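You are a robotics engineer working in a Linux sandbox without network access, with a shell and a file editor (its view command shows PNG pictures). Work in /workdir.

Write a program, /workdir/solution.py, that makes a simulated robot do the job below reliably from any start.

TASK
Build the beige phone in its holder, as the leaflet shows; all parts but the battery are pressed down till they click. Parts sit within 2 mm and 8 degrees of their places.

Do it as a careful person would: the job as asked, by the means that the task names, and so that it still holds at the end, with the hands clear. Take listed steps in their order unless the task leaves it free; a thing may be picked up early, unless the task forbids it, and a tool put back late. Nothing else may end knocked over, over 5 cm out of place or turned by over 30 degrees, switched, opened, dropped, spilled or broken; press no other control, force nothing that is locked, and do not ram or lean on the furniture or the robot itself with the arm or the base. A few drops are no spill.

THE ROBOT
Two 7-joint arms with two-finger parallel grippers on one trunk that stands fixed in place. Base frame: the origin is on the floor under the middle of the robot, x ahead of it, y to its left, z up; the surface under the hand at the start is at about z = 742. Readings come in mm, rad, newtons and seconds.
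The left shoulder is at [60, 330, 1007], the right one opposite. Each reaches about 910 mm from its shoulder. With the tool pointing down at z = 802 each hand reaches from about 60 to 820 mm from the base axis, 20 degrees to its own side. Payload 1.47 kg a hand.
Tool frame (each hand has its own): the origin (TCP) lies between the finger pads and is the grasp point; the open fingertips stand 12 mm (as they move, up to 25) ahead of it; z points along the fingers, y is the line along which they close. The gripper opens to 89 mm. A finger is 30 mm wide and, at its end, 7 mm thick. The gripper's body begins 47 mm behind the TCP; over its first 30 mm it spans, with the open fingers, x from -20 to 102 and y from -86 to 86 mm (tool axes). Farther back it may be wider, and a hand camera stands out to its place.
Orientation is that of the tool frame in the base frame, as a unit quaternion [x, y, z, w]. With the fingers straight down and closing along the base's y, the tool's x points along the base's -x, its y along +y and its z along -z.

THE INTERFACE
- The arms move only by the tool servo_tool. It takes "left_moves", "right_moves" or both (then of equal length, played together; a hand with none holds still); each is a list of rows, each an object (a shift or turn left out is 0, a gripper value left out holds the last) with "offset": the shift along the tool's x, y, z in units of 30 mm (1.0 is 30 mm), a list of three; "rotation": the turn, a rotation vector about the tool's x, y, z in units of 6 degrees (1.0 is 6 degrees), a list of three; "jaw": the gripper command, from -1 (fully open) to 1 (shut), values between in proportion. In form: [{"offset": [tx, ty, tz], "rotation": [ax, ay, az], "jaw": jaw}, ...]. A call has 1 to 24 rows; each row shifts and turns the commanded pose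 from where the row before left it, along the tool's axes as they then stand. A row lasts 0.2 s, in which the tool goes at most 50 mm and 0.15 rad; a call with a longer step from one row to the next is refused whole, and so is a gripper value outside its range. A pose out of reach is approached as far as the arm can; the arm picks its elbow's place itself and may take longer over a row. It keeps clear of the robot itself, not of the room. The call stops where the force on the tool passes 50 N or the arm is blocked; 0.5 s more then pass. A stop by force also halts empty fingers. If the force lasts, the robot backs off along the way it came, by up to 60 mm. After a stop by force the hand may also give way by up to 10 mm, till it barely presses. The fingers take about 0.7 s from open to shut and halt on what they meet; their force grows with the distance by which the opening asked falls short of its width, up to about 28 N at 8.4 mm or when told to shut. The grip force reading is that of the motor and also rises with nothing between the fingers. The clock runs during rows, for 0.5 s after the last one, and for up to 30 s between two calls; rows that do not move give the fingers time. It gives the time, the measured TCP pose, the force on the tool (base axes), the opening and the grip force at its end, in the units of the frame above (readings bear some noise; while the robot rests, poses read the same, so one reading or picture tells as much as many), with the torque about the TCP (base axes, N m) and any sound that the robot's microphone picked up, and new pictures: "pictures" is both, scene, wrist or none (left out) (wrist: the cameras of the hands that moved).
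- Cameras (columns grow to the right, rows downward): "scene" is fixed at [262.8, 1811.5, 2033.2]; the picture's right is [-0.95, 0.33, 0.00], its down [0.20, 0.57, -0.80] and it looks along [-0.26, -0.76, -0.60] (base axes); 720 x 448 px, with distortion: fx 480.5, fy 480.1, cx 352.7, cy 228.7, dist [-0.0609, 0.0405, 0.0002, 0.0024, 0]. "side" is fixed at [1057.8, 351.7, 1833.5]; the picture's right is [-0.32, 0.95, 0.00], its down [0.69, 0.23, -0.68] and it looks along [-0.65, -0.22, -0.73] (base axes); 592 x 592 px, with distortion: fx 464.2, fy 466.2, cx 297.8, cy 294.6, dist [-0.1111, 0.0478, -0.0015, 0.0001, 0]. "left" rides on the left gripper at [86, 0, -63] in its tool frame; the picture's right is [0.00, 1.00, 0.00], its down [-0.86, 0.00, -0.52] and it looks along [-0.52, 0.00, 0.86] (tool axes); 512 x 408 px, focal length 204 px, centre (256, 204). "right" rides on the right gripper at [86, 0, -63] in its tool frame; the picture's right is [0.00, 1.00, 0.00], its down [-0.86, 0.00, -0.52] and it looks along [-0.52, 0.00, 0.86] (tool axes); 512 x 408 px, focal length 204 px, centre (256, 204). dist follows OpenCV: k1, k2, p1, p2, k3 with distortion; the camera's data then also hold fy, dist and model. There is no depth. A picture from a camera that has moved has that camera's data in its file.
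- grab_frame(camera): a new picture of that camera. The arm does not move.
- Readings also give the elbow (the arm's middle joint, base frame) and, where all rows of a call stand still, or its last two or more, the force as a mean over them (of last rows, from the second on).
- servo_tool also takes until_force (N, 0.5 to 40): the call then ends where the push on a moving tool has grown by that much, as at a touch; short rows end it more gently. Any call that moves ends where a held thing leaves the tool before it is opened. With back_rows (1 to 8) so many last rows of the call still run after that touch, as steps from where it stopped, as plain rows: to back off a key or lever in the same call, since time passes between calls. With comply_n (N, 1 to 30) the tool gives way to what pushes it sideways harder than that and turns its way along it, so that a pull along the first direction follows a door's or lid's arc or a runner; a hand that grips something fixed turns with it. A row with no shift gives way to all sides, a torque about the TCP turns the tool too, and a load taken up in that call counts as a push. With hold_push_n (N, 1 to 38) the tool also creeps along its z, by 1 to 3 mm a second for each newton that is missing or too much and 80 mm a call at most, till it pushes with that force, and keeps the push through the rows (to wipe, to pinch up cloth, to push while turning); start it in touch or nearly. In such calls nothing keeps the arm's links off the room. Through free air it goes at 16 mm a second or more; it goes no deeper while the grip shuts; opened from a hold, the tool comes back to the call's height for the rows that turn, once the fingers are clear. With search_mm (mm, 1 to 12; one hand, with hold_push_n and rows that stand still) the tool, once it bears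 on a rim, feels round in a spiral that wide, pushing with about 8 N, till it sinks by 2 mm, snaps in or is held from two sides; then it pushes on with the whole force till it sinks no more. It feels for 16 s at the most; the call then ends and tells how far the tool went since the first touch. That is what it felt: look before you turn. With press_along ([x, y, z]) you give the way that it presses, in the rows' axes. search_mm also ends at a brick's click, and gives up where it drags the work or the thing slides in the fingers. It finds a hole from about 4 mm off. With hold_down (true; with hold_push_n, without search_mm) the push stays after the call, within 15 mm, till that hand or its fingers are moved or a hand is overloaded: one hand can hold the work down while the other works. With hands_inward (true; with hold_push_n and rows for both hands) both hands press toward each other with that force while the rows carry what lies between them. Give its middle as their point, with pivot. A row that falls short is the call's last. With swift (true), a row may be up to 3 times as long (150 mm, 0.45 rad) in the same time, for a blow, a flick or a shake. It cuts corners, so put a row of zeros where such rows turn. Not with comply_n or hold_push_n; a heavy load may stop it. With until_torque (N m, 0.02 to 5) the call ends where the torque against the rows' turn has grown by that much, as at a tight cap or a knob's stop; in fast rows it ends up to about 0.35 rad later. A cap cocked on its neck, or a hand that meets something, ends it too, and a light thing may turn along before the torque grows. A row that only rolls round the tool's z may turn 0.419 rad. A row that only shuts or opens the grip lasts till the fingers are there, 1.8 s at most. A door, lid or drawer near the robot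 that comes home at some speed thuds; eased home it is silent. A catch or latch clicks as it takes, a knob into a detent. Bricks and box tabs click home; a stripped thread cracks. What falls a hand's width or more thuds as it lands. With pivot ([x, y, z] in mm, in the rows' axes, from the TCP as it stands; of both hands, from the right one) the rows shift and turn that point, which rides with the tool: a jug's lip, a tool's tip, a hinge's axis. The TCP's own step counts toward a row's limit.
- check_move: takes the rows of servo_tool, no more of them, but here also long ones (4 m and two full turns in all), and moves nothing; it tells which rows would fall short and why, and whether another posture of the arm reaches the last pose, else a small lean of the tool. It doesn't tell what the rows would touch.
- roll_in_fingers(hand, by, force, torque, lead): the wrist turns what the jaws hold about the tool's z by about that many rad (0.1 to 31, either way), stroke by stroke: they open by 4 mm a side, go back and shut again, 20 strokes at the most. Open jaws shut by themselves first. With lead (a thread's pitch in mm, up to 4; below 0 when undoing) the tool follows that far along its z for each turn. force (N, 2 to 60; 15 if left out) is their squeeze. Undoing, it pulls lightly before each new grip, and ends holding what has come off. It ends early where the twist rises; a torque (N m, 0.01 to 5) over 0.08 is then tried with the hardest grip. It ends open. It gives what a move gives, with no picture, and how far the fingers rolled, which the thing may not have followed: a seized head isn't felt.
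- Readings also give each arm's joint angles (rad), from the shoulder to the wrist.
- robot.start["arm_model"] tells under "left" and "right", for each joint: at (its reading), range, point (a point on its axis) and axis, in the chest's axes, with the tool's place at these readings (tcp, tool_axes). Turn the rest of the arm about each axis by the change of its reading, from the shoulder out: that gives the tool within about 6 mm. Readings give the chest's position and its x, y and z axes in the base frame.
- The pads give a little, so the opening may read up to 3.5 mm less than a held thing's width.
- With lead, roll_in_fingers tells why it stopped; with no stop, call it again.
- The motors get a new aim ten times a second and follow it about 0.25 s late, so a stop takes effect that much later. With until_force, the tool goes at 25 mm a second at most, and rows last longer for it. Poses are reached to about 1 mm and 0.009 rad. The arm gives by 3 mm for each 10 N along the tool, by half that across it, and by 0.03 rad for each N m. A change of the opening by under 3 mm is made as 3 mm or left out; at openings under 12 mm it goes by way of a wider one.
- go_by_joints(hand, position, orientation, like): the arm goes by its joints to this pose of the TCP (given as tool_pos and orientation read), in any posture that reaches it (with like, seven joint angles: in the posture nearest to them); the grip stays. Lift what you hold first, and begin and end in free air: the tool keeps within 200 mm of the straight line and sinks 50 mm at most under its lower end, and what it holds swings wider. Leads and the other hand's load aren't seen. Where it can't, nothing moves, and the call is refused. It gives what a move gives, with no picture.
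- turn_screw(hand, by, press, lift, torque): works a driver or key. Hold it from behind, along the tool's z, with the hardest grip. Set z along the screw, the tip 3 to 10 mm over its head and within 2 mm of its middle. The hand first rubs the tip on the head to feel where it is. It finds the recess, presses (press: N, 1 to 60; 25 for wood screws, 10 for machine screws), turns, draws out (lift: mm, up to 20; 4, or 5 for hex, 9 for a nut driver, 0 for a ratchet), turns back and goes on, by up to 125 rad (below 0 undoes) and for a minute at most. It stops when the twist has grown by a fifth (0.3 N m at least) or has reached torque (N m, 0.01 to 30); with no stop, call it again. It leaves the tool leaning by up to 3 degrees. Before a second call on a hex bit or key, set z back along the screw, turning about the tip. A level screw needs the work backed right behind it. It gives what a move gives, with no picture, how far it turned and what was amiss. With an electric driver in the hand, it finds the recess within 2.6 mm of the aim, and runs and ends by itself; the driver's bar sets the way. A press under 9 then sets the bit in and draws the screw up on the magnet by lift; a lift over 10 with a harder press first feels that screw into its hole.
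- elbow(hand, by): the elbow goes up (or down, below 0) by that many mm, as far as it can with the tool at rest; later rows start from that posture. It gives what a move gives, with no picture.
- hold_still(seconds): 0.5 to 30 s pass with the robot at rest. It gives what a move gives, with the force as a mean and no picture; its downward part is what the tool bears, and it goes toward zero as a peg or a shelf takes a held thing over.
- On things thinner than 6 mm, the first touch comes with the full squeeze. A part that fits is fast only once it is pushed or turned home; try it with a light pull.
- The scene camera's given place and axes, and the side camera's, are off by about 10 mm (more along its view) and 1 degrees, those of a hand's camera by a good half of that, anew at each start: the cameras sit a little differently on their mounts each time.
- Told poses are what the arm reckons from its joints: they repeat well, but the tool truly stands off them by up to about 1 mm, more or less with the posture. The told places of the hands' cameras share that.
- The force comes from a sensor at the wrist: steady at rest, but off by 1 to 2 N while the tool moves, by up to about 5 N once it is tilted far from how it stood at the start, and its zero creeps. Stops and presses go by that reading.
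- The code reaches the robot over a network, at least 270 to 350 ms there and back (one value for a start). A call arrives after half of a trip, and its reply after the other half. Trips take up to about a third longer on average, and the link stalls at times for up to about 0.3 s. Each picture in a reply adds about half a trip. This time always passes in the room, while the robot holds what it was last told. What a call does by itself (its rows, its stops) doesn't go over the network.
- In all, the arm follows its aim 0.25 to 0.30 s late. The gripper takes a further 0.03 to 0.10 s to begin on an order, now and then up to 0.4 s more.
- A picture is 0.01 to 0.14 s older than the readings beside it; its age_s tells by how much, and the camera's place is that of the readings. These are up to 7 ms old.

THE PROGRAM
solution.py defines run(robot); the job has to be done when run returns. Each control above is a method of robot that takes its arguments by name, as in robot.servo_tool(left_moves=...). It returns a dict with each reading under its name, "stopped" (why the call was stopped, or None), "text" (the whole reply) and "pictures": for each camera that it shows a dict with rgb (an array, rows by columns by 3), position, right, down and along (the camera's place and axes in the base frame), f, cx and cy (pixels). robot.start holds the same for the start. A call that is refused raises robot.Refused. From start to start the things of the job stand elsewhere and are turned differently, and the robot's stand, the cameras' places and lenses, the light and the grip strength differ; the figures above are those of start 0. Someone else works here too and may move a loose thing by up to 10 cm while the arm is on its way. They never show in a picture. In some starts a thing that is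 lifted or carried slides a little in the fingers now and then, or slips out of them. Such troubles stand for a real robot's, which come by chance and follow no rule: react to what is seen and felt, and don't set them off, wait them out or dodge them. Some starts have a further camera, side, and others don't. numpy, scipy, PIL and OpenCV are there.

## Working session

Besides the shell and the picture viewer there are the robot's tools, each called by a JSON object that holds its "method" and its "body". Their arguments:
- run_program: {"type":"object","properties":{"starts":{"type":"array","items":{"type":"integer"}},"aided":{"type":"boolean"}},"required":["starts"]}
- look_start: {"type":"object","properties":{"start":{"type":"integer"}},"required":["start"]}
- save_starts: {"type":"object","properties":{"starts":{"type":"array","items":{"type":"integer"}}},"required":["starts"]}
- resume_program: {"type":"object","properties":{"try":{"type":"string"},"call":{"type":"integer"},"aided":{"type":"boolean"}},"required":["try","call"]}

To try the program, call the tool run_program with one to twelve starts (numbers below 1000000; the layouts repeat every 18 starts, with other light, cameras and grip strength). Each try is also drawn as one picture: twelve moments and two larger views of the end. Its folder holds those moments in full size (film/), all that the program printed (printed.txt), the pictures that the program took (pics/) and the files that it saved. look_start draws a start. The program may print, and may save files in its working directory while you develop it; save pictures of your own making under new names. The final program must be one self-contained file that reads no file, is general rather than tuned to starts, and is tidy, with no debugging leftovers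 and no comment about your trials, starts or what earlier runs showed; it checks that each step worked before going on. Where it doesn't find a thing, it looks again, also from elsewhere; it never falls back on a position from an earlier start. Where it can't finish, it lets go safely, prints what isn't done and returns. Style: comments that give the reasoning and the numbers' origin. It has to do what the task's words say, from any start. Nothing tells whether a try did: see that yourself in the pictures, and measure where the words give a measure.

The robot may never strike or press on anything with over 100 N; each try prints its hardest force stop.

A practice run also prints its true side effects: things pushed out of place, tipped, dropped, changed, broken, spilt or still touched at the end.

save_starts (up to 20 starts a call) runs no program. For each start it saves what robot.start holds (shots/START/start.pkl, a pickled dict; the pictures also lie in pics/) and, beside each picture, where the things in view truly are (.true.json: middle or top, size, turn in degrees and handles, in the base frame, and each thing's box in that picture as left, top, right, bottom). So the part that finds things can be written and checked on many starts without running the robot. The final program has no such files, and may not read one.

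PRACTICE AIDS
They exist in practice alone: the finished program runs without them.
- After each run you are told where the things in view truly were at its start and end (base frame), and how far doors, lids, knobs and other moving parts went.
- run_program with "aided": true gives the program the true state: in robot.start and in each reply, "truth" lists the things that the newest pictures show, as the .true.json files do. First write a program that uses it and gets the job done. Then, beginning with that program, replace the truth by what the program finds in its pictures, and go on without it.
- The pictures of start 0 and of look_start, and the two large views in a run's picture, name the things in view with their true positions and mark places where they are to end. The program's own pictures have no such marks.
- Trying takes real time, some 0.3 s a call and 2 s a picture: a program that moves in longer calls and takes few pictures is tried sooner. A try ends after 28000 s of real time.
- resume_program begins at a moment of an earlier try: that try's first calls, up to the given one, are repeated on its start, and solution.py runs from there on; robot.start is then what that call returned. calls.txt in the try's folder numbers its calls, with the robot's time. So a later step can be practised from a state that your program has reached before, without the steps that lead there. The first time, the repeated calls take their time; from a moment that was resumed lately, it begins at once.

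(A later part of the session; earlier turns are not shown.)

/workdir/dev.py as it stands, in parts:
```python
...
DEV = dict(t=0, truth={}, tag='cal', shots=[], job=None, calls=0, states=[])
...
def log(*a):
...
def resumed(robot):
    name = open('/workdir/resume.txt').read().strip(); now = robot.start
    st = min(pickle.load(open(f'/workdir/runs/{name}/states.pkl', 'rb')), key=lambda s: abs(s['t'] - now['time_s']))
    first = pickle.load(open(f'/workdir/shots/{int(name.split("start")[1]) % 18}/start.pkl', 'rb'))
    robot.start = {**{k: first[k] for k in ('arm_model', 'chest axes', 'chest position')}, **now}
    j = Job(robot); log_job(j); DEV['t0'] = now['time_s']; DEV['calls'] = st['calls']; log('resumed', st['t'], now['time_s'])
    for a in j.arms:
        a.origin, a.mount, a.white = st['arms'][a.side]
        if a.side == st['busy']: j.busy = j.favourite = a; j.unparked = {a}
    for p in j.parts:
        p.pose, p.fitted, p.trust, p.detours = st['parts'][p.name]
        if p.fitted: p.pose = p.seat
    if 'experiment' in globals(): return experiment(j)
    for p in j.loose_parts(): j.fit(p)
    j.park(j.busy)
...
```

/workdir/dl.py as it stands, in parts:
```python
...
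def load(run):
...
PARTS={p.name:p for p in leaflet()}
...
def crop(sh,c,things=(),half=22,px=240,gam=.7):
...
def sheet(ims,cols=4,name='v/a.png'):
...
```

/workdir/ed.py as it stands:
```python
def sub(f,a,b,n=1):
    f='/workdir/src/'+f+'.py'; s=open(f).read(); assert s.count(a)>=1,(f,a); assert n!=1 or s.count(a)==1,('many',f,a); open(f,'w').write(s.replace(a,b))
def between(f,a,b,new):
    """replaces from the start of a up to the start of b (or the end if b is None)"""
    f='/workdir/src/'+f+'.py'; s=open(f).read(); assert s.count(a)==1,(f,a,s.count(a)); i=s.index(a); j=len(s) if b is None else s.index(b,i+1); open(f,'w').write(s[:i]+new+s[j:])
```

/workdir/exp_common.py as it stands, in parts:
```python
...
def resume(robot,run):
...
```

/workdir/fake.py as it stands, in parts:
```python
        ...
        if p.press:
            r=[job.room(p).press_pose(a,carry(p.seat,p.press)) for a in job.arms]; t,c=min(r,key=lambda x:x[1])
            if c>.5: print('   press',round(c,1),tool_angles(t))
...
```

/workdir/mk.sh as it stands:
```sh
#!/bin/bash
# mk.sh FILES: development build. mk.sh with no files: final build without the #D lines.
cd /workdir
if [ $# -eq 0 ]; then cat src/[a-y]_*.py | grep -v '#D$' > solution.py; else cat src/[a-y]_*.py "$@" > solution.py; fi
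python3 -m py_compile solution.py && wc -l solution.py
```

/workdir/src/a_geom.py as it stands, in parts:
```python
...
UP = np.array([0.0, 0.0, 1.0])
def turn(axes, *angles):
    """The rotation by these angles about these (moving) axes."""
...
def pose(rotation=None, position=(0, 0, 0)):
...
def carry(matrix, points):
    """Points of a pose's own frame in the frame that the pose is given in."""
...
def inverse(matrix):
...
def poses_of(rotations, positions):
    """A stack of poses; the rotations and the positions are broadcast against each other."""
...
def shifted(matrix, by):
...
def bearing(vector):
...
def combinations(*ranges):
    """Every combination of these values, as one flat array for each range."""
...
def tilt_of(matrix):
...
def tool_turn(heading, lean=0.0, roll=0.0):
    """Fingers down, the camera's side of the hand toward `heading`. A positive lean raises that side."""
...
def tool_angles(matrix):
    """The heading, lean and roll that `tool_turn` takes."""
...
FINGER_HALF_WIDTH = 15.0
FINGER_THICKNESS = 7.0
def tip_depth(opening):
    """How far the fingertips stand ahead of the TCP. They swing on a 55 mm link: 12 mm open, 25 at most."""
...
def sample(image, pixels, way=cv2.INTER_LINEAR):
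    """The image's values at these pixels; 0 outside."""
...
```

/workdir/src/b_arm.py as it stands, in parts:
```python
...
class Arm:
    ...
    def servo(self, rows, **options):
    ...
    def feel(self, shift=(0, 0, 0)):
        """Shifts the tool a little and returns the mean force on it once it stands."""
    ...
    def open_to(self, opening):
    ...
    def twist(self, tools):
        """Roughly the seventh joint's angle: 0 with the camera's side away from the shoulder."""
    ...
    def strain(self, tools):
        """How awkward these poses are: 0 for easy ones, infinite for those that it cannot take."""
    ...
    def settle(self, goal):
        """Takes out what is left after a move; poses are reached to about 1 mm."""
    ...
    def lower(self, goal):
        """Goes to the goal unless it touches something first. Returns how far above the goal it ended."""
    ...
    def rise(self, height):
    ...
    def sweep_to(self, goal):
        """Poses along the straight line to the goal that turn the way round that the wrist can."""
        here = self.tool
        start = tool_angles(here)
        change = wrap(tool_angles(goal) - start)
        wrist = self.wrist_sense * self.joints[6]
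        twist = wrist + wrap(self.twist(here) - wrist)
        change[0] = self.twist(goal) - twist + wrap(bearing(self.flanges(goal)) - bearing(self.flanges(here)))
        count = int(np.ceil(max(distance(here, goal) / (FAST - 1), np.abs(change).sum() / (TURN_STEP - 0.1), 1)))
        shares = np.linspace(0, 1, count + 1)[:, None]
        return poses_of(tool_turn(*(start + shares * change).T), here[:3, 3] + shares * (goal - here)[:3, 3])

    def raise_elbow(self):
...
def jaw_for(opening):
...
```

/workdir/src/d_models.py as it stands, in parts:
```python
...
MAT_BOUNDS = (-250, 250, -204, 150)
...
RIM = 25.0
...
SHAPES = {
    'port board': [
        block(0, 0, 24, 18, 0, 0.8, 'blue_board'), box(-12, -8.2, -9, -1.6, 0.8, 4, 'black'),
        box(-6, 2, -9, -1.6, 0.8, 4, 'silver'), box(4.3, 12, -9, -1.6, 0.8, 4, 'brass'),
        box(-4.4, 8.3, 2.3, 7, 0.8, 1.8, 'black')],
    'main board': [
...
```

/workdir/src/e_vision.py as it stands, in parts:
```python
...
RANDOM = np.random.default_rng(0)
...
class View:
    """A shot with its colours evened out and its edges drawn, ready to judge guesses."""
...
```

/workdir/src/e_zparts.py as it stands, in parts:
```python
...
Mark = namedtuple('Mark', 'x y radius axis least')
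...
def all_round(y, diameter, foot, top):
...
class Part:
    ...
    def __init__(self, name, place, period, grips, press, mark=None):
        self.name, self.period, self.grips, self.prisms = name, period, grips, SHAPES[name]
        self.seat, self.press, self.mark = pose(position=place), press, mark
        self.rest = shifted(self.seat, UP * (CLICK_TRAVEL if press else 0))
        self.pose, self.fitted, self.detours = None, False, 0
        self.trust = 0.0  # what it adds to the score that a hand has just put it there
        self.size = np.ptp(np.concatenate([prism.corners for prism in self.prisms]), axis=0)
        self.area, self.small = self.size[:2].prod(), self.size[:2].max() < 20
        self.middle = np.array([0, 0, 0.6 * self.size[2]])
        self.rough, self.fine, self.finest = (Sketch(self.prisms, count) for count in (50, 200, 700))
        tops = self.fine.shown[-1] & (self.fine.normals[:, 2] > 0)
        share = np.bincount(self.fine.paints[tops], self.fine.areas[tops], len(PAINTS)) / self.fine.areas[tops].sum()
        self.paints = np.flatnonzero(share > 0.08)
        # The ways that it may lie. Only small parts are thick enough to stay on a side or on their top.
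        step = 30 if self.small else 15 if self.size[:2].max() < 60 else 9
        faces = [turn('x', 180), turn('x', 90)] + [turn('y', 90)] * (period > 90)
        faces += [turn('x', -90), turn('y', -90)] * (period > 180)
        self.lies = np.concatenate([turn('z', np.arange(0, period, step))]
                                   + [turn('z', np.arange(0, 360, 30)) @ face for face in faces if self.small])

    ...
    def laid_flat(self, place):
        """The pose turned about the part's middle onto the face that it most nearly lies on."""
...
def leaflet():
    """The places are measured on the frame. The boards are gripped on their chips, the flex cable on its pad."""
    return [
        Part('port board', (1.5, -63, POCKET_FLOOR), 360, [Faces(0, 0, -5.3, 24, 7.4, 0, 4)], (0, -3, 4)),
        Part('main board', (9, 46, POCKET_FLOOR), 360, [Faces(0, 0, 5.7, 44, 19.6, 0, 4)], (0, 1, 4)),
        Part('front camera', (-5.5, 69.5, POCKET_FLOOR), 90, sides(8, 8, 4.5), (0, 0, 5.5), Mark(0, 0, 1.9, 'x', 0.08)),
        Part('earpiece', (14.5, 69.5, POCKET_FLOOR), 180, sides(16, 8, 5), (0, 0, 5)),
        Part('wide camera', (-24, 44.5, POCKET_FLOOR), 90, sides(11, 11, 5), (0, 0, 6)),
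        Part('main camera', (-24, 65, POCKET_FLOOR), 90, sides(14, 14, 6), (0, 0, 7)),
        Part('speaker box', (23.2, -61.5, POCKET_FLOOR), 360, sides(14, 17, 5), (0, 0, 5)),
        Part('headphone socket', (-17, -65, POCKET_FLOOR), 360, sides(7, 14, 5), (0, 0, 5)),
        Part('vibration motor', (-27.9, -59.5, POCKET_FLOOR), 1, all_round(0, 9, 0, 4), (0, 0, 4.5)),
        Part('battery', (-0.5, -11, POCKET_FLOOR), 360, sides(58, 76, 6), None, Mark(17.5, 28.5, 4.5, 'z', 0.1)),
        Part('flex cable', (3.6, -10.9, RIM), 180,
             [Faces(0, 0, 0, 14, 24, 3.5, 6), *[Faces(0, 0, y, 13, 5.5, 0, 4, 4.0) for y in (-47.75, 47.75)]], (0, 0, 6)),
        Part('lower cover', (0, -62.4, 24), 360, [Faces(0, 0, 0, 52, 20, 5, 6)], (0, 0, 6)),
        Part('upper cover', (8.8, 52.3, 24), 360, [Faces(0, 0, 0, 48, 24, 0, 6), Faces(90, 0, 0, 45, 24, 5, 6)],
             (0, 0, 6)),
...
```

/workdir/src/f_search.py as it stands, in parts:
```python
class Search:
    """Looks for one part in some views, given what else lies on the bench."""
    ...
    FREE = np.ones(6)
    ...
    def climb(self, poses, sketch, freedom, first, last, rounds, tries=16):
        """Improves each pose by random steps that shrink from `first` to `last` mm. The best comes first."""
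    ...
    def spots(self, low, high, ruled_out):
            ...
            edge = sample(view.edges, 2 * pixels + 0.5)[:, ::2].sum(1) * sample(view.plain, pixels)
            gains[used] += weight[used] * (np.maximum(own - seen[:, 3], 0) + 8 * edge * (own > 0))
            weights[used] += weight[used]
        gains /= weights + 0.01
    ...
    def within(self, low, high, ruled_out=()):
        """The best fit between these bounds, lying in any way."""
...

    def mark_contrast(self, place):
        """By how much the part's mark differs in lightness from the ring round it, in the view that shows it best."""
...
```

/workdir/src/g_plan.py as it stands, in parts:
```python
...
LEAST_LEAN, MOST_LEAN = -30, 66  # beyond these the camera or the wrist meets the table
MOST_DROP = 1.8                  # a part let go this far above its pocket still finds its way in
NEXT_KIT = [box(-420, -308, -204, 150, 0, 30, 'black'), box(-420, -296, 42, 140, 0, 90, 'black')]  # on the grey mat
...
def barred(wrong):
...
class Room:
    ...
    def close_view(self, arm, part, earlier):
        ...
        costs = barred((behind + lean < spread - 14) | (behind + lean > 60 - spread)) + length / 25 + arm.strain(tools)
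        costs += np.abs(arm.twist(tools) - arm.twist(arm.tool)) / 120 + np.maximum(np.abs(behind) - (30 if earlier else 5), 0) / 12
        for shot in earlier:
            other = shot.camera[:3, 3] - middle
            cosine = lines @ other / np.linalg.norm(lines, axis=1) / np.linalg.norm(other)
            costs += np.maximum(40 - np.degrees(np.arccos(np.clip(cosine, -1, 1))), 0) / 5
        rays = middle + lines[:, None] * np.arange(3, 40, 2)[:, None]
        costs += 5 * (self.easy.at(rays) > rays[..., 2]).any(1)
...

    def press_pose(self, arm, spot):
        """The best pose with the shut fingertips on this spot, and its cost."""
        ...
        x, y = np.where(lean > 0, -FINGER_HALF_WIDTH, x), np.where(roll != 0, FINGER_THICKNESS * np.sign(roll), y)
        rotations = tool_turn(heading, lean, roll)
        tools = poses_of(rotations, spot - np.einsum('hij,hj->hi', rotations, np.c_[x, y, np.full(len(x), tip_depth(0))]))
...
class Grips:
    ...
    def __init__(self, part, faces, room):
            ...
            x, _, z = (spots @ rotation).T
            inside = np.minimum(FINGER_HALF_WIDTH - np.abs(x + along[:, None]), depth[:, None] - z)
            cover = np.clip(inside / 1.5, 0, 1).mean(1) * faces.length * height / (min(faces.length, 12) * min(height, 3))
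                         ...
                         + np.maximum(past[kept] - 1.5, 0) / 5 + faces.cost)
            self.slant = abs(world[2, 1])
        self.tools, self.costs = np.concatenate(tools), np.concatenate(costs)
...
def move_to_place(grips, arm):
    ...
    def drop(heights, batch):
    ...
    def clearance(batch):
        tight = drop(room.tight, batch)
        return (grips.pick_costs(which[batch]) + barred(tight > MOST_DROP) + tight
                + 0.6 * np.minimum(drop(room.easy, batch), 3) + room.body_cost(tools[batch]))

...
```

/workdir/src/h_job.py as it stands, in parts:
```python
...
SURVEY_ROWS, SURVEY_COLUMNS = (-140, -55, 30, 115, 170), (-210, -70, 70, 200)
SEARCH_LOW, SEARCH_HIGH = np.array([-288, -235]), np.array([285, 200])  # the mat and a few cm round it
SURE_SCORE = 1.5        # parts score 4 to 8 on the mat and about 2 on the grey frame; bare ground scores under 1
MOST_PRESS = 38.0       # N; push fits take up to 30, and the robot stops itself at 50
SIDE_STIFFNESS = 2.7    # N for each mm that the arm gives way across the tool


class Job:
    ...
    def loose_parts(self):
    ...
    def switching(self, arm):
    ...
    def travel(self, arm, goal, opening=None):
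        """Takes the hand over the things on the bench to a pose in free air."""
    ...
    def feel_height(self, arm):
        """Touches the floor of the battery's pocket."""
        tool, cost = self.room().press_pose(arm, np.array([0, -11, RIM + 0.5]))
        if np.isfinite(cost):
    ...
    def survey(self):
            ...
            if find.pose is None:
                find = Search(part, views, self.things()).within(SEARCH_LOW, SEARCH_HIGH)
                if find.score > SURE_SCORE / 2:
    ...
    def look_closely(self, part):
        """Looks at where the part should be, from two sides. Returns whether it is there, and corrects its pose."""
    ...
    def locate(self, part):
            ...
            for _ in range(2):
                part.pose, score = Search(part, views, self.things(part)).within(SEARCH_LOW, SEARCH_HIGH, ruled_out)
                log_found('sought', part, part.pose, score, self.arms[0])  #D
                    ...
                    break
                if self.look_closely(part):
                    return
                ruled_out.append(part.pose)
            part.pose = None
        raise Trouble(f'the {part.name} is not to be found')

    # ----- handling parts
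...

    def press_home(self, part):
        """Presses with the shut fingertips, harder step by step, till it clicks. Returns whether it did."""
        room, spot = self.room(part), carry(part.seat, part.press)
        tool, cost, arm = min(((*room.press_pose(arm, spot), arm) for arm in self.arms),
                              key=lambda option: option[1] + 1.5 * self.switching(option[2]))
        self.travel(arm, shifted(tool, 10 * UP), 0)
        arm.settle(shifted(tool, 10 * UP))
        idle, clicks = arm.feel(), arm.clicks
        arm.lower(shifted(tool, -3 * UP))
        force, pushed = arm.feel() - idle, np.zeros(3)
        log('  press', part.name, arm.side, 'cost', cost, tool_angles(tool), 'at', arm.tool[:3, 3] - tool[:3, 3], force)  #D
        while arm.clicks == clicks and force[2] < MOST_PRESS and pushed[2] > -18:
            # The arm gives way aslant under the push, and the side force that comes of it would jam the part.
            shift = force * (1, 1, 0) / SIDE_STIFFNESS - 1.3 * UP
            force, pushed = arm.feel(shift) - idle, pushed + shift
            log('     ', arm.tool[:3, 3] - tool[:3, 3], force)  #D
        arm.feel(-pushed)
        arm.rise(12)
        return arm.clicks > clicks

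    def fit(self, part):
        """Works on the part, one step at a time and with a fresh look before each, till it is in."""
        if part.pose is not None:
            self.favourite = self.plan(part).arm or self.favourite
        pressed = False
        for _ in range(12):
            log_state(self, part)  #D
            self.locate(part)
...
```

```bash
cd /workdir; export OMP_NUM_THREADS=1 OPENBLAS_NUM_THREADS=1; python3 - <<'E'
from ed import *
# vision
sub('e_zparts',"all_round(0, 9, 0, 4), (0, 0, 4.5)),","all_round(0, 9, 0, 4), (0, 0, 4.5),\n             Mark(0, 0, 2.7, 'x', 0.3)),")
sub('f_search',"""            gains[used] += weight[used] * (np.maximum(own - seen[:, 3], 0) + 8 * edge * (own > 0))
""","""            murk = sample(view.murk, pixels)
            gains[used] += weight[used] * (np.maximum(own - seen[:, 3], 0) * (1 - murk) + 8 * edge * ((own > 0) | (murk > 0)))
""")
sub('f_search',"""    def mark_contrast(self""","""    def anywhere(self, ruled_out=()):
        \"\"\"The best fit on the bench. Behind the mat the leaflet's pictures look like parts, so that comes last.\"\"\"
        find = self.within(SEARCH_LOW, (SEARCH_HIGH[0], MAT_BOUNDS[3]), ruled_out)
        if find.score < 2 * SURE_SCORE:
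            behind = self.within((SEARCH_LOW[0], MAT_BOUNDS[3]), SEARCH_HIGH, ruled_out)
            find = max(find, behind._replace(score=behind.score / 2), key=lambda each: each.score)
        return find

    def mark_contrast(self""")
sub('f_search',"class Search:","""SEARCH_LOW, SEARCH_HIGH = np.array([-288, -235]), np.array([285, 200])  # the mat and a few cm round it
SURE_SCORE = 1.5  # parts score 4 to 8 on the mat, and about 2 on the frame or the holder; bare ground scores under 1


class Search:""")
between('h_job',"SEARCH_LOW, SEARCH_HIGH = ","MOST_PRESS","")
sub('h_job',".within(SEARCH_LOW, SEARCH_HIGH)",".anywhere()")
sub('h_job',".within(SEARCH_LOW, SEARCH_HIGH, ruled_out)",".anywhere(ruled_out)")
sub('h_job',"""                if self.look_closely(part):
                    return
                ruled_out.append(part.pose)
""","""                ruled_out.append(part.pose)
                if self.look_closely(part):
                    return
""")
# sweep
sub('b_arm',"""        return poses_of(tool_turn(*(start + shares * change).T), here[:3, 3] + shares * (goal - here)[:3, 3])
""","""        angles = start + shares * change
        # A hand that turns while it leans far passes through the forearm's line, where the wrist flips over.
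        turned = 2 * np.abs(angles[:, :1] - angles[[0, -1], 0])
        angles[:, 1] = np.minimum(angles[:, 1], np.maximum((angles[[0, -1], 1] - turned).max(1), 20))
        return poses_of(tool_turn(*angles.T), here[:3, 3] + shares * (goal - here)[:3, 3])
""")
# grips
sub('g_plan',"MOST_DROP = 1.8                  # a part let go this far above its pocket still finds its way in",
"MOST_DROP = 3.0                  # a part let go this far above its pocket still finds its way in\nSURE_BITE = 4.0                  # heights are good to 1 mm, and the pads' last 1.5 mm slide off an edge")
between('g_plan',"            inside = np.minimum(FINGER_HALF_WIDTH","            self.slant = abs","""            beside, ahead = FINGER_HALF_WIDTH - np.abs(x + along[:, None]), depth[:, None] - z
            cover = np.clip(np.minimum(beside, ahead) / 1.5, 0, 1).mean(1) * faces.length * height
            cover = np.clip(cover / (min(faces.length, 12) * min(height, 3)), 0.1, 1)
            bite = np.minimum(2 * beside, ahead).max(1) + 0.08 * height
            # Reaching far past the faces' lower edge gains nothing.
            down = -world[2]
            past = FINGER_HALF_WIDTH * abs(down[0]) - along * down[0] + depth * down[2] - (x * down[0] + z * down[2]).max()
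            kept = (cover > 0.2) & (bite > 1.2) & (past < 5)
            tools.append(middle @ poses_of(rotation, -np.c_[along, 0 * along, tip - depth][kept] @ rotation.T))
            costs.append((2 / cover - 2 + (np.maximum(SURE_BITE - bite, 0) / 1.2) ** 2 + np.maximum(past - 3, 0) / 5
                          + np.abs(along) / 40 + abs(lean) / 40 + abs(roll) / 20 + faces.cost)[kept])
""")
sub('g_plan',"""barred(tight > MOST_DROP) + tight
                + 0.6 * np.minimum(drop(room.easy, batch), 3) + room""","""barred(tight > MOST_DROP) + 0.3 * tight
                + 0.3 * np.minimum(drop(room.easy, batch), 5) + room""")
# close views on the holder
sub('g_plan',"""        costs += np.abs(arm.twist(tools) - arm.twist(arm.tool)) / 120 + np.maximum(np.abs(behind) - (30 if earlier else 5), 0) / 12
""","""        costs += np.abs(arm.twist(tools) - arm.twist(arm.tool)) / 120
        if abs(middle[0]) < 50 and abs(middle[1]) < 100 and middle[2] < 20:  # on the holder, its dark sides show best
            costs += np.maximum(40 - np.abs(behind), 0) / 8 + np.abs(np.cos(np.radians(heading))) * (abs(middle[1]) < 80)
        else:
            costs += np.maximum(np.abs(behind) - (30 if earlier else 5), 0) / 12
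""")
# press
between('g_plan',"    def press_pose(self","        rotations = tool_turn(heading, lean, roll)",'''    def press_pose(self, arm, spot, radius, whim=0.0):
        """The best pose with the shut fingertips on this spot of a top, and its cost. `whim` varies the choice."""
        tilts = [(0, 0)] + [pair for tilt in (2, 4, 6, 9, 14, 20) for pair in ((tilt, 0), (0, tilt), (0, -tilt))]
        heading, tilt, x, y = combinations(range(0, 360, 15), range(len(tilts)), (0, 5, -5, 9, -9, 12, -12, -14),
                                           (0, 2.5, -2.5, 4.5, -4.5, 6, -6))
        lean, roll = np.array(tilts)[tilt].T
        # Tilted fingertips bear beside the spot: with their lower edge, or on the rim of a small top.
        aside = np.minimum((lean > 0) * (FINGER_HALF_WIDTH + x) + (roll != 0) * (FINGER_THICKNESS - y * np.sign(roll)), radius)
        costs = ((x / (9 + radius)) ** 4 + (y / (1.5 + radius)) ** 4 + np.abs(x) / 50 + np.abs(y) / 20
                 + (lean + np.abs(roll)) / 3 + aside / 3 + whim * RANDOM.random(8)[heading // 45])
''')
sub('h_job',"press_pose(arm, np.array([0, -11, RIM + 0.5]))","press_pose(arm, np.array([0, -11, RIM + 0.5]), 20)")
between('h_job',"    def press_home(self","    def fit(self",'''    def press_home(self, part):
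        """Presses with the shut fingertips, harder step by step, till it clicks. Returns whether it did."""
        room, spot, radius = self.room(part), carry(part.seat, part.press), part.size[:2].min() / 2
        tool, cost, arm = min(((*room.press_pose(arm, spot, radius, 3 * part.presses), arm) for arm in self.arms),
                              key=lambda option: option[1] + 1.5 * self.switching(option[2]))
        part.presses += 1
        log('  press', part.name, arm.side, 'cost', cost, tool_angles(tool), carry(inverse(tool), spot))  #D
        return self.press_with(arm, tool)

    def press_with(self, arm, tool):
        self.travel(arm, shifted(tool, 10 * UP), 0)
        arm.settle(shifted(tool, 10 * UP))
        idle, clicks = arm.feel(), arm.clicks
        arm.lower(shifted(tool, -3 * UP))
        force, pushed = arm.feel() - idle, np.zeros(3)
        log('     ', arm.tool[:3, 3] - tool[:3, 3], force)  #D
        # The arm is a spring of about 1.2 N/mm. A tool that sinks 4 mm past the seat has missed the part.
        while arm.clicks == clicks and force[2] < MOST_PRESS and arm.tool[2, 3] > tool[2, 3] - 4 and pushed[2] > -45:
            # It gives way aslant under the push, and the side force that comes of that would jam the part.
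            shift = force * (1, 1, 0) / SIDE_STIFFNESS - 2.2 * UP
            force, pushed = arm.feel(shift) - idle, pushed + shift
            log('     ', arm.tool[:3, 3] - tool[:3, 3], force)  #D
        arm.feel(-pushed)
        arm.rise(12)
        return arm.clicks > clicks

''')
sub('h_job',"MOST_PRESS = 38.0 ","MOST_PRESS = 33.0 ")
sub('e_zparts',"self.pose, self.fitted, self.detours = None, False, 0","self.pose, self.fitted, self.detours, self.presses = None, False, 0, 0")
E
sed -i 's/carry(p.seat,p.press)) for/carry(p.seat,p.press),p.size[:2].min()\/2) for/' fake.py
./mk.sh dev.py; python3 fake.py 5 4 | cut -c1-190 | sed 's/  */ /g'
```

```text
1852 solution.py
--- 5
 0 #0 MOVE port board left cost 0.23 w 24 pick [90. -0. -0.] put [90. 0. -0.] tw -10 -23 tip [ -0. -14.3 0. ] goal [ 1.5 -63. 25. ] 0
 0 #0 direct 5.21 detour 3.74
 0 #0 MOVE main board left cost 5.21 w 44 pick [115. 9. -0.] put [90. 9. -0.] tw 25 -19 tip [ 0. 23.9 2.3] goal [ 9. 46. 25.] 0
 press 0.8 [ 0. 0. -0.]
 0 #0 direct inf detour 12.65
 0 #0 MOVE front camera left cost 12.65 w 8 pick [83. 12. 0.] put [180. 12. -0.] tw -16 86 tip [-7.6 0. 2.2] goal [145. 40. 5.5] 180
 0 #0 direct inf detour 11.42
 0 #0 MOVE front camera left cost 11.42 w 8 pick [180. -9. -0.] put [180. 66. -0.] tw 78 103 tip [-9. 0. 3.2] goal [148.2 40. 5.9] 105
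 0 #0 direct inf detour 2.22
 0 #0 MOVE front camera left cost 2.22 w 8 pick [180. -3. -0.] put [180. 66. -0.] tw 80 103 tip [ 3.1 -0. 14.1] goal [146.2 40. 1.7] 21
 0 #0 MOVE front camera left cost 1.23 w 8 pick [90. 9. -0.] put [90. 9. -0.] tw -8 -20 tip [ -0. -10.6 2.4] goal [-5.5 69.5 25.1] 0
 press 4.1 [15. 0. 6.]
 0 #0 direct inf detour 3.3
 0 #0 MOVE earpiece left cost 3.3 w 16 pick [74. -6. -0.] put [40. 66. -0.] tw -26 -96 tip [-0. -1.8 14.4] goal [ 69.3 -125.6 1.2] 18
 0 #0 MOVE earpiece right cost 1.76 w 8 pick [130. 6. -0.] put [180. 6. -0.] tw -49 19 tip [ 0.1 -0. 2. ] goal [14.5 69.5 27.2] 0
 press 2.8 [180. 0. -0.]
 0 #0 MOVE wide camera left cost 1.03 w 11 pick [81. 6. -0.] put [180. 6. -0.] tw -43 70 tip [0. 7.6 1.8] goal [-24. 44.5 25. ] 0
 press 1.5 [75. 0. -0.]
 0 #0 MOVE main camera left cost 3.85 w 14 pick [87. 30. -0.] put [90. 30. -0.] tw -19 -25 tip [ 0. 11.1 7.7] goal [-24. 65. 26.3] 0
 press 4.4 [15. 0. 9.]
 0 #0 MOVE speaker box left cost 0.19 w 17 pick [-175. 0. -0.] put [180. 0. -0.] tw 69 70 tip [ 7.5 -0. 1. ] goal [ 23.2 -61.5 25. ] 0
 0 #0 MOVE headphone socket left cost 0.26 w 14 pick [-180. -0. -0.] put [180. 0. -0.] tw 76 65 tip [-10.5 0. 1. ] goal [-17. -65. 25.] 0
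 0 #0 MOVE vibration motor left cost 1.13 w 9 pick [79. 0. -0.] put [180. 0. -0.] tw -10 64 tip [ 0. 10.5 0.5] goal [-27.9 -59.5 25. ] 0
 press 1.1 [60. 0. -0.]
 0 #0 MOVE battery left cost 2.74 w 58 pick [90. 24. -0.] put [90. 24. -0.] tw -29 -25 tip [0. 1.9 6. ] goal [ -0.5 -11. 25.1] 0
 0 #0 MOVE flex cable left cost 2.99 w 14 pick [98. -2. 8.] put [90. -3. -0.] tw -18 -20 tip [ 0. -0. 4.3] goal [ 3.6 -10.9 26.5] 0
 0 #0 MOVE lower cover left cost 0.72 w 52 pick [-126. -4. 0.] put [90. 6. -0.] tw 103 -24 tip [0. 0.2 3.5] goal [ 0. -62.4 25.7] 0
 0 #0 MOVE upper cover left cost 1.43 w 48 pick [-162. 3. -0.] put [90. 3. -0.] tw 62 -19 tip [-0. -4.5 2.8] goal [ 8.8 52.3 27.1] 0
 press 1.1 [15. 0. -0.]
 0 #0 MOVE back shell left cost 1.69 w 38 pick [111. 18. -0.] put [120. 18. -0.] tw -15 10 tip [-0.2 -5.7 15. ] goal [-0.4 0.2 25. ] 0
 0 #0 MOVE camera window left cost 1.51 w 38 pick [173. 12. -0.] put [180. 12. -0.] tw 51 73 tip [ 4.7 -0. 0.8] goal [-23. 54.9 34.4] 0
 press 3.4 [15. 0. 6.]
--- 4
 0 #0 MOVE port board right cost 0.03 w 24 pick [-102. -0. -0.] put [-90. 0. -0.] tw 105 94 tip [-0. -5.3 0. ] goal [ 1.5 -63. 25. ] 0
 0 #0 direct 7.76 detour 7.94
 0 #0 MOVE main board left cost 7.76 w 44 pick [124. 0. 10.] put [90. 0. -0.] tw 49 -7 tip [-0. 5.7 2.5] goal [ 9. 46. 25.] 0
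 0 #0 direct inf detour inf
NO MOVE front camera [ -48.2 -147. 5.2] 180.0
 0 #0 MOVE earpiece left cost 0.97 w 8 pick [155. 0. -0.] put [180. 0. -0.] tw 65 84 tip [-1.5 0. 1.5] goal [14.5 69.5 26.3] 0
 0 #0 MOVE wide camera left cost 0.15 w 11 pick [79. 0. -0.] put [180. 0. -0.] tw -35 80 tip [0. 6. 0.5] goal [-24. 44.5 25. ] 0
 0 #0 MOVE main camera left cost 1.14 w 14 pick [52. 3. -0.] put [90. 3. -0.] tw -55 -10 tip [ 3. -0. 2.7] goal [-24. 65. 26.4] 0
 0 #0 MOVE speaker box left cost 0.19 w 17 pick [25. -0. -0.] put [-0. 0. -0.] tw -65 -96 tip [ 7.5 -0. 0.5] goal [ 23.2 -61.5 25. ] 0
 0 #0 MOVE headphone socket left cost 0.26 w 14 pick [180. 0. -0.] put [180. 0. -0.] tw 92 78 tip [-10.5 0. 1. ] goal [-17. -65. 25.] 0
 0 #0 MOVE vibration motor left cost 1.13 w 9 pick [92. 0. -0.] put [180. 0. -0.] tw 13 77 tip [-5.2 9.1 0.5] goal [-27.9 -59.5 25. ] 0
 press 0.8 [-90. 0. -0.]
 0 #0 MOVE battery left cost 0.34 w 58 pick [85. 0. -0.] put [90. 0. -0.] tw -22 -9 tip [ -0. -13.5 2. ] goal [ -0.5 -11. 23.5] 0
 0 #0 MOVE flex cable left cost 0.85 w 14 pick [102. 1. 0.] put [90. 0. -0.] tw -20 -8 tip [ -0. -12. 2.2] goal [ 3.6 -10.9 27.3] 0
 0 #0 direct inf detour 0.5
 0 #0 MOVE lower cover left cost 0.5 w 52 pick [74. -0. -6.] put [100. 15. -0.] tw -8 22 tip [0. 0.4 4.1] goal [175. -35. 0.] 0
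 0 #0 MOVE lower cover left cost 0.62 w 52 pick [100. 0. -0.] put [90. 0. -0.] tw 20 -9 tip [-0. -4.5 2.5] goal [ 0. -62.4 26.1] 0
 0 #0 MOVE upper cover left cost 1.2 w 45 pick [82. 2. -1.] put [180. 0. -0.] tw -18 83 tip [0. 0. 2.5] goal [ 8.8 52.3 27.1] 0
 0 #0 MOVE back shell left cost 0.5 w 38 pick [-163. 0. -0.] put [180. 0. -0.] tw 78 82 tip [ 0. -6. 15.] goal [-0.4 0.2 25. ] 0
 0 #0 MOVE camera window left cost 0.0 w 19 pick [90. 0. -0.] put [90. 0. -0.] tw -16 -10 tip [ 0. -0. -1.7] goal [-23. 54.9 34. ] 0
```

```bash
cd /workdir; python3 - <<'E'
s=open('dev.py').read()
s=s.replace("""    name = open('/workdir/resume.txt').read().strip(); now = robot.start
    st = min(pickle.load(open(f'/workdir/runs/{name}/states.pkl', 'rb')), key=lambda s: abs(s['t'] - now['time_s']))
""","""    now = robot.start
    name, st = min(((n, s) for n in open('/workdir/resume.txt').read().split() for s in pickle.load(open(f'/workdir/runs/{n}/states.pkl', 'rb'))), key=lambda x: abs(x[1]['t'] - now['time_s']))
    DEV['name'] = name
""")
s=s.replace("    if 'experiment' in globals(): return experiment(j)\n","    if 'experiment' in globals() and experiment(j): return\n")
open('dev.py','w').write(s)
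E
grep -n "STATE flex" runs/018_start16/out.txt | head -2;  grep -n "STATE upper" runs/018_start4/out.txt | head -2
cat > exp5.py <<'E'

def experiment(j):
    if DEV['name']=='018_start5': return False
    part=j.loose_parts()[0]
    faces=part.grips[-1] if part.name=='upper cover' else part.grips[0]
    arm=j.busy
    for bite,gentle in [(4.5,0),(4,0),(3.5,1),(3.5,0),(3,1),(3,0),(2.5,1),(2,1),(2.5,0),(2,0)]:
        j.locate(part)
        if tilt_of(part.pose)>20: break
        opts=[part.laid_flat(part.pose)@pose(tool_turn(faces.angle+h),(faces.x,faces.y,faces.top-bite+tip_depth(faces.width))) for h in(90,270)]
        tool=min(opts,key=lambda t:arm.strain(t)+abs(arm.twist(t))/100)
        j.travel(arm,shifted(tool,14*UP),faces.width+8); arm.settle(shifted(tool,14*UP)); e=arm.lower(tool); arm.settle(tool)
        miss=arm.tool[2,3]-tool[2,3]
        r=arm.servo([{'jaw':jaw_for(faces.width-5 if gentle else 0)}]); r=arm.servo([{},{}])
        w=arm.opening; f=r[arm.side+'_finger_force']; arm.rise(6); w2=arm.opening
        arm.lower(shifted(tool,-1*UP)); log('TRIAL bite',bite,'gentle',gentle,'miss',miss,'width',w,w2,'force',f,'tilt',tilt_of(part.pose))
        arm.open_to(faces.width+8); arm.rise(15)
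    return True
E
echo 018_start5 018_start16 018_start4 > resume.txt; ./mk.sh dev.py exp5.py
```

```text
223:  1005 #511 STATE flex cable
230:  1040 #527 STATE flex cable
266:  1166 #601 STATE upper cover
271:  1191 #613 STATE upper cover
1871 solution.py
```

{"method": "resume_program", "body": {"try": "018_start16", "call": 511, "aided": true}}

```text
start 16: the program ran to its end; ended at 1322 s after 171 calls; force stops 0; side effects: none; picture: runs/019_start16/film.png
truly, at the start (base frame, mm): new battery middle [738.0, -73.0, 752.0], turned -138.0 degrees; new main board middle [446.0, -223.0, 748.0], turned -123.0 degrees; port board middle [606.0, -228.0, 744.0], turned -116.0 degrees; earpiece middle [521.0, -130.0, 745.0], turned -139.0 degrees; front camera middle [451.0, -15.0, 745.0], turned -11.0 degrees; main camera middle [516.0, -326.0, 746.0], turned -96.0 degrees; wide camera middle [612.0, -274.0, 745.0], turned -121.0 degrees; headphone socket middle [428.0, -81.0, 752.0], turned -135.0 degrees; vibration motor middle [431.0, -119.0, 744.0], turned -101.0 degrees; speaker box middle [470.0, -106.0, 745.0], turned -125.0 degrees; flex cable middle [669.0, 49.0, 745.0], turned -137.0 degrees; upper cover middle [577.0, 124.0, 746.0], turned -38.0 degrees; lower cover middle [505.0, -79.0, 747.0], turned -59.0 degrees; back shell middle [798.0, 45.0, 751.0], turned -145.0 degrees; camera window middle [507.0, 31.0, 749.0], turned -118.0 degrees; leaflet middle [798.0, -317.0, 873.0], turned -137.0 degrees
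truly, at the end (base frame, mm): new battery middle [590.0, -80.0, 768.0], turned -135.0 degrees; new main board middle [623.0, -127.0, 768.0], turned -135.0 degrees; port board middle [551.0, -45.0, 768.0], turned -134.0 degrees; earpiece middle [636.0, -148.0, 768.0], turned -135.0 degrees; front camera middle [650.0, -134.0, 768.0], turned 45.0 degrees; main camera middle [660.0, -117.0, 769.0], turned -45.0 degrees; wide camera middle [645.0, -103.0, 769.0], turned 136.0 degrees; headphone socket middle [563.0, -30.0, 768.0], turned -135.0 degrees; vibration motor middle [574.0, -27.0, 768.0], turned -29.0 degrees; speaker box middle [537.0, -61.0, 768.0], turned -134.0 degrees; flex cable middle [661.0, 45.0, 745.0], turned -137.0 degrees; upper cover middle [577.0, 124.0, 746.0], turned -38.0 degrees; lower cover middle [505.0, -79.0, 747.0], turned -59.0 degrees; back shell middle [798.0, 45.0, 751.0], turned -145.0 degrees; camera window middle [507.0, 31.0, 749.0], turned -118.0 degrees; contact frame middle [824.0, 180.0, 748.0], turned -135.0 degrees
left: ['flex cable', 'lower cover', 'upper cover', 'back shell', 'camera window'] 1322
```

```bash
cd /workdir; grep "TRIAL\|Trace\|Error\|resumed" runs/019_start16/out.txt; grep close runs/019_start16/out.txt | cut -c1-120
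```

```text
  1005 #511 resumed 1005.4 1005.4
  1041 #527 TRIAL bite 4.5 gentle 0 miss 0.44 width 13.9 13.9 force 28.2 tilt 0.0
  1073 #544 TRIAL bite 4 gentle 0 miss -0.12 width 13.9 13.9 force 27.8 tilt 0.0
  1105 #561 TRIAL bite 3.5 gentle 1 miss -0.34 width 13.9 13.9 force 18.0 tilt 0.0
  1136 #577 TRIAL bite 3.5 gentle 0 miss -0.15 width 13.9 13.9 force 28.2 tilt 0.0
  1172 #597 TRIAL bite 3 gentle 1 miss -0.67 width 13.9 13.9 force 17.3 tilt 0.0
  1203 #616 TRIAL bite 3 gentle 0 miss -0.62 width 13.9 13.9 force 27.3 tilt 0.0
  1229 #631 TRIAL bite 2.5 gentle 1 miss -0.04 width 13.9 13.9 force 17.4 tilt 0.0
  1253 #645 TRIAL bite 2 gentle 1 miss 0.08 width 13.9 13.9 force 17.6 tilt 0.0
  1288 #664 TRIAL bite 2.5 gentle 0 miss -0.49 width 13.9 13.9 force 28.5 tilt 0.0
  1319 #680 TRIAL bite 2 gentle 0 miss 0.09 width 0.0 0.0 force 22.2 tilt 0.0
  1021 #517 close flex cable [-147.8  -46.7   -0.3] -2 t0 score 5.2 err [ 1.2 -1.8 -0.9] yaw -0 true tilt 0 exp 5.2 othe
  1053 #534 close flex cable [-147.3  -47.1   -0.3] 178 t0 score 5.2 err [ 0.3 -0.8 -0.9] yaw -0 true tilt 0 exp 5.1 oth
  1085 #551 close flex cable [-145.9  -46.8   -0.1] -2 t0 score 5.2 err [ 1.  -1.2 -0.7] yaw -0 true tilt 0 exp 5.2 othe
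  1117 #568 close flex cable [-145.3  -46.8   -0.2] 178 t0 score 5.1 err [ 0.2 -1.2 -0.8] yaw 0 true tilt 0 exp 5.1 othe
  1150 #585 close flex cable [-144.3  -45.7    0. ] -2 t0 score 5.2 err [ 1.2 -1.5 -0.6] yaw 0 true tilt 0 exp 5.2 other
  1185 #605 close flex cable [-143.7  -46.1   -0.3] 178 t0 score 5.2 err [ 0.4 -0.5 -0.9] yaw 0 true tilt 0 exp 5.1 othe
  1215 #623 close flex cable [-142.8  -47.4   -0.3] 178 t0 score 5.2 err [ 0.5 -1.1 -0.9] yaw 0 true tilt 0 exp 5.2 othe
  1240 #638 close flex cable [-142.5  -48.9   -0.3] 178 t0 score 5.2 err [ 0.9 -1.2 -0.9] yaw 0 true tilt 0 exp 5.2 othe
  1266 #652 close flex cable [-144.5  -47.9   -0.2] 178 t0 score 5.2 err [ 1.  -0.9 -0.9] yaw 0 true tilt 0 exp 5.2 othe
  1302 #672 close flex cable [-144.1  -48.8   -0.2] -2 t0 score 5.2 err [ 0.7 -1.1 -0.9] yaw 0 true tilt 0 exp 5.2 other
```

{"method": "resume_program", "body": {"try": "018_start4", "call": 601, "aided": true}}

```text
start 4: the program ran to its end; ended at 1452 s after 152 calls; force stops 0; side effects: none; picture: runs/020_start4/film.png
truly, at the start (base frame, mm): new battery middle [666.0, -1.0, 752.0], turned -140.0 degrees; new main board middle [378.0, -180.0, 748.0], turned -101.0 degrees; port board middle [532.0, -183.0, 744.0], turned -146.0 degrees; earpiece middle [452.0, -52.0, 745.0], turned -160.0 degrees; front camera middle [456.0, 121.0, 745.0], turned 89.0 degrees; main camera middle [592.0, 36.0, 746.0], turned -173.0 degrees; wide camera middle [534.0, 151.0, 745.0], turned 33.0 degrees; headphone socket middle [357.0, -11.0, 752.0], turned -135.0 degrees; vibration motor middle [306.0, -38.0, 744.0], turned -141.0 degrees; speaker box middle [375.0, 28.0, 745.0], turned -109.0 degrees; flex cable middle [527.0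, 221.0, 744.0], turned 57.0 degrees; upper cover middle [363.0, 108.0, 744.0], turned 127.0 degrees; lower cover middle [351.0, -115.0, 747.0], turned -152.0 degrees; back shell middle [678.0, 152.0, 751.0], turned -118.0 degrees; camera window middle [438.0, 113.0, 751.0], turned -135.0 degrees; leaflet middle [744.0, -263.0, 873.0], turned -130.0 degrees
truly, at the end (base frame, mm): new battery middle [519.0, -9.0, 768.0], turned -135.0 degrees; new main board middle [552.0, -56.0, 768.0], turned -135.0 degrees; flex cable middle [516.0, -12.0, 770.0], turned 45.0 degrees; upper cover middle [363.0, 107.0, 744.0], turned 129.0 degrees; lower cover middle [482.0, 27.0, 770.0], turned -132.0 degrees; back shell middle [678.0, 152.0, 751.0], turned -118.0 degrees; camera window middle [438.0, 113.0, 751.0], turned -135.0 degrees; charger board middle [689.0, 315.0, 757.0], turned -135.0 degrees; contact frame middle [753.0, 251.0, 748.0], turned -135.0 degrees
left: ['upper cover', 'back shell', 'camera window'] 1452
```

```bash
cd /workdir; grep "TRIAL\|Trace\|Error\|resumed" runs/020_start4/out.txt; grep close runs/020_start4/out.txt | cut -c1-120
```

```text
  1166 #601 resumed 1166.0 1166.0
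  1196 #614 TRIAL bite 4.5 gentle 0 miss 0.6 width 45.4 45.4 force 28.2 tilt 0.0
  1225 #629 TRIAL bite 4 gentle 0 miss 0.05 width 44.6 44.6 force 27.3 tilt 2.59
  1249 #642 TRIAL bite 3.5 gentle 1 miss 0.16 width 45.4 45.4 force 15.6 tilt 2.64
  1277 #658 TRIAL bite 3.5 gentle 0 miss 0.22 width 45.4 45.4 force 27.3 tilt 2.71
  1306 #675 TRIAL bite 3 gentle 1 miss -0.67 width 45.4 45.4 force 16.0 tilt 2.84
  1331 #689 TRIAL bite 3 gentle 0 miss 0.13 width 44.6 44.6 force 27.7 tilt 2.86
  1358 #705 TRIAL bite 2.5 gentle 1 miss 0.45 width 45.4 45.4 force 16.0 tilt 3.03
  1387 #720 TRIAL bite 2 gentle 1 miss -0.08 width 44.6 44.6 force 18.4 tilt 2.63
  1416 #734 TRIAL bite 2.5 gentle 0 miss -0.24 width 44.6 44.6 force 28.1 tilt 2.4
  1449 #751 TRIAL bite 2 gentle 0 miss -0.15 width 0.0 0.0 force 8.0 tilt 3.01
  1178 #605 close upper cover [  26.5 -204.    -0.3] 82 t0 score 3.9 err [0.  0.1 0.8] yaw -180 true tilt 3 exp 3.8 othe
  1208 #621 close upper cover [  26.6 -203.7   -1. ] -97 t3 score 4.6 err [-0.6 -0.5  0.1] yaw -0 true tilt 3 exp 4.0 ot
  1235 #635 close upper cover [  26.4 -204.3   -0.9] -96 t3 score 4.7 err [-0.9  0.4  0.3] yaw -0 true tilt 3 exp 4.7 ot
  1260 #649 close upper cover [  26.  -203.3   -0.8] -97 t3 score 4.8 err [-1.2 -0.1  0.3] yaw 0 true tilt 3 exp 4.8 oth
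  1287 #664 close upper cover [  26.1 -202.8   -0.7] -97 t3 score 4.9 err [-1.2  0.4  0.4] yaw -0 true tilt 3 exp 4.9 ot
  1316 #681 close upper cover [  25.9 -201.9   -0.7] -97 t3 score 4.9 err [-0.7  0.7  0.4] yaw -0 true tilt 3 exp 4.9 ot
  1342 #696 close upper cover [  26.1 -200.5   -0.6] -97 t3 score 4.8 err [-1.2 -0.1  0.5] yaw 0 true tilt 3 exp 4.8 oth
  1371 #712 close upper cover [  25.8 -201.1   -0.6] -96 t3 score 4.9 err [-0.8  0.1  0.5] yaw -0 true tilt 3 exp 4.9 ot
  1400 #727 close upper cover [  25. -200.   -1.] -97 t2 score 5.0 err [-0.1 -0.2  0.2] yaw 0 true tilt 3 exp 5.0 other 
  1426 #740 close upper cover [  23.7 -200.1   -0.6] -97 t3 score 4.9 err [-0.7  0.4  0.5] yaw 0 true tilt 3 exp 4.9 oth
```

```bash
cd /workdir; export OMP_NUM_THREADS=1 OPENBLAS_NUM_THREADS=1; cat > t36.py <<'E'
from d9 import *
S=load('020_start4'); p=PARTS['upper cover']; ims=[]
sh=S[:2]; V=[View(s) for s in sh]; se=Search(p,V,[(SHAPES[m],P) for m,P in S[0].poses.items() if m!=p.name])
for P in (pose(turn('z',82),(26.5,-204,-.3)),pose(turn('z',-98),(26.5,-204,-.3))):
    for fr in (se.LEVEL,se.FREE):
        Q,sc=se.climb([P]*3,p.finest,fr,1,.1,20); print(Q[0][:3,3],bearing(Q[0][:3,0]),tilt_of(Q[0]),sc)
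for s in sh+S[2:4]: ims+=[crop(s,(26,-204,5),(),36,300),crop(s,(26,-204,5),[(p.prisms,Q[0])],36,300)]
sheet(ims,4)
E
python3 t36.py
```

```text
[  26.5 -204.    -0.3] 82.2963938496348 0.0 [3.9 3.9 3.9]
[  26.5 -204.1   -0.8] 82.00529822190983 2.0043655748166405 [3.9 3.9 3.9]
[  25.7 -204.1   -0.3] -98.9592661077451 0.0 [4.4 4.4 4.4]
[  26.1 -204.    -0.9] -98.28290523496763 2.01695364193994 [4.4 4.4 4.4]
```

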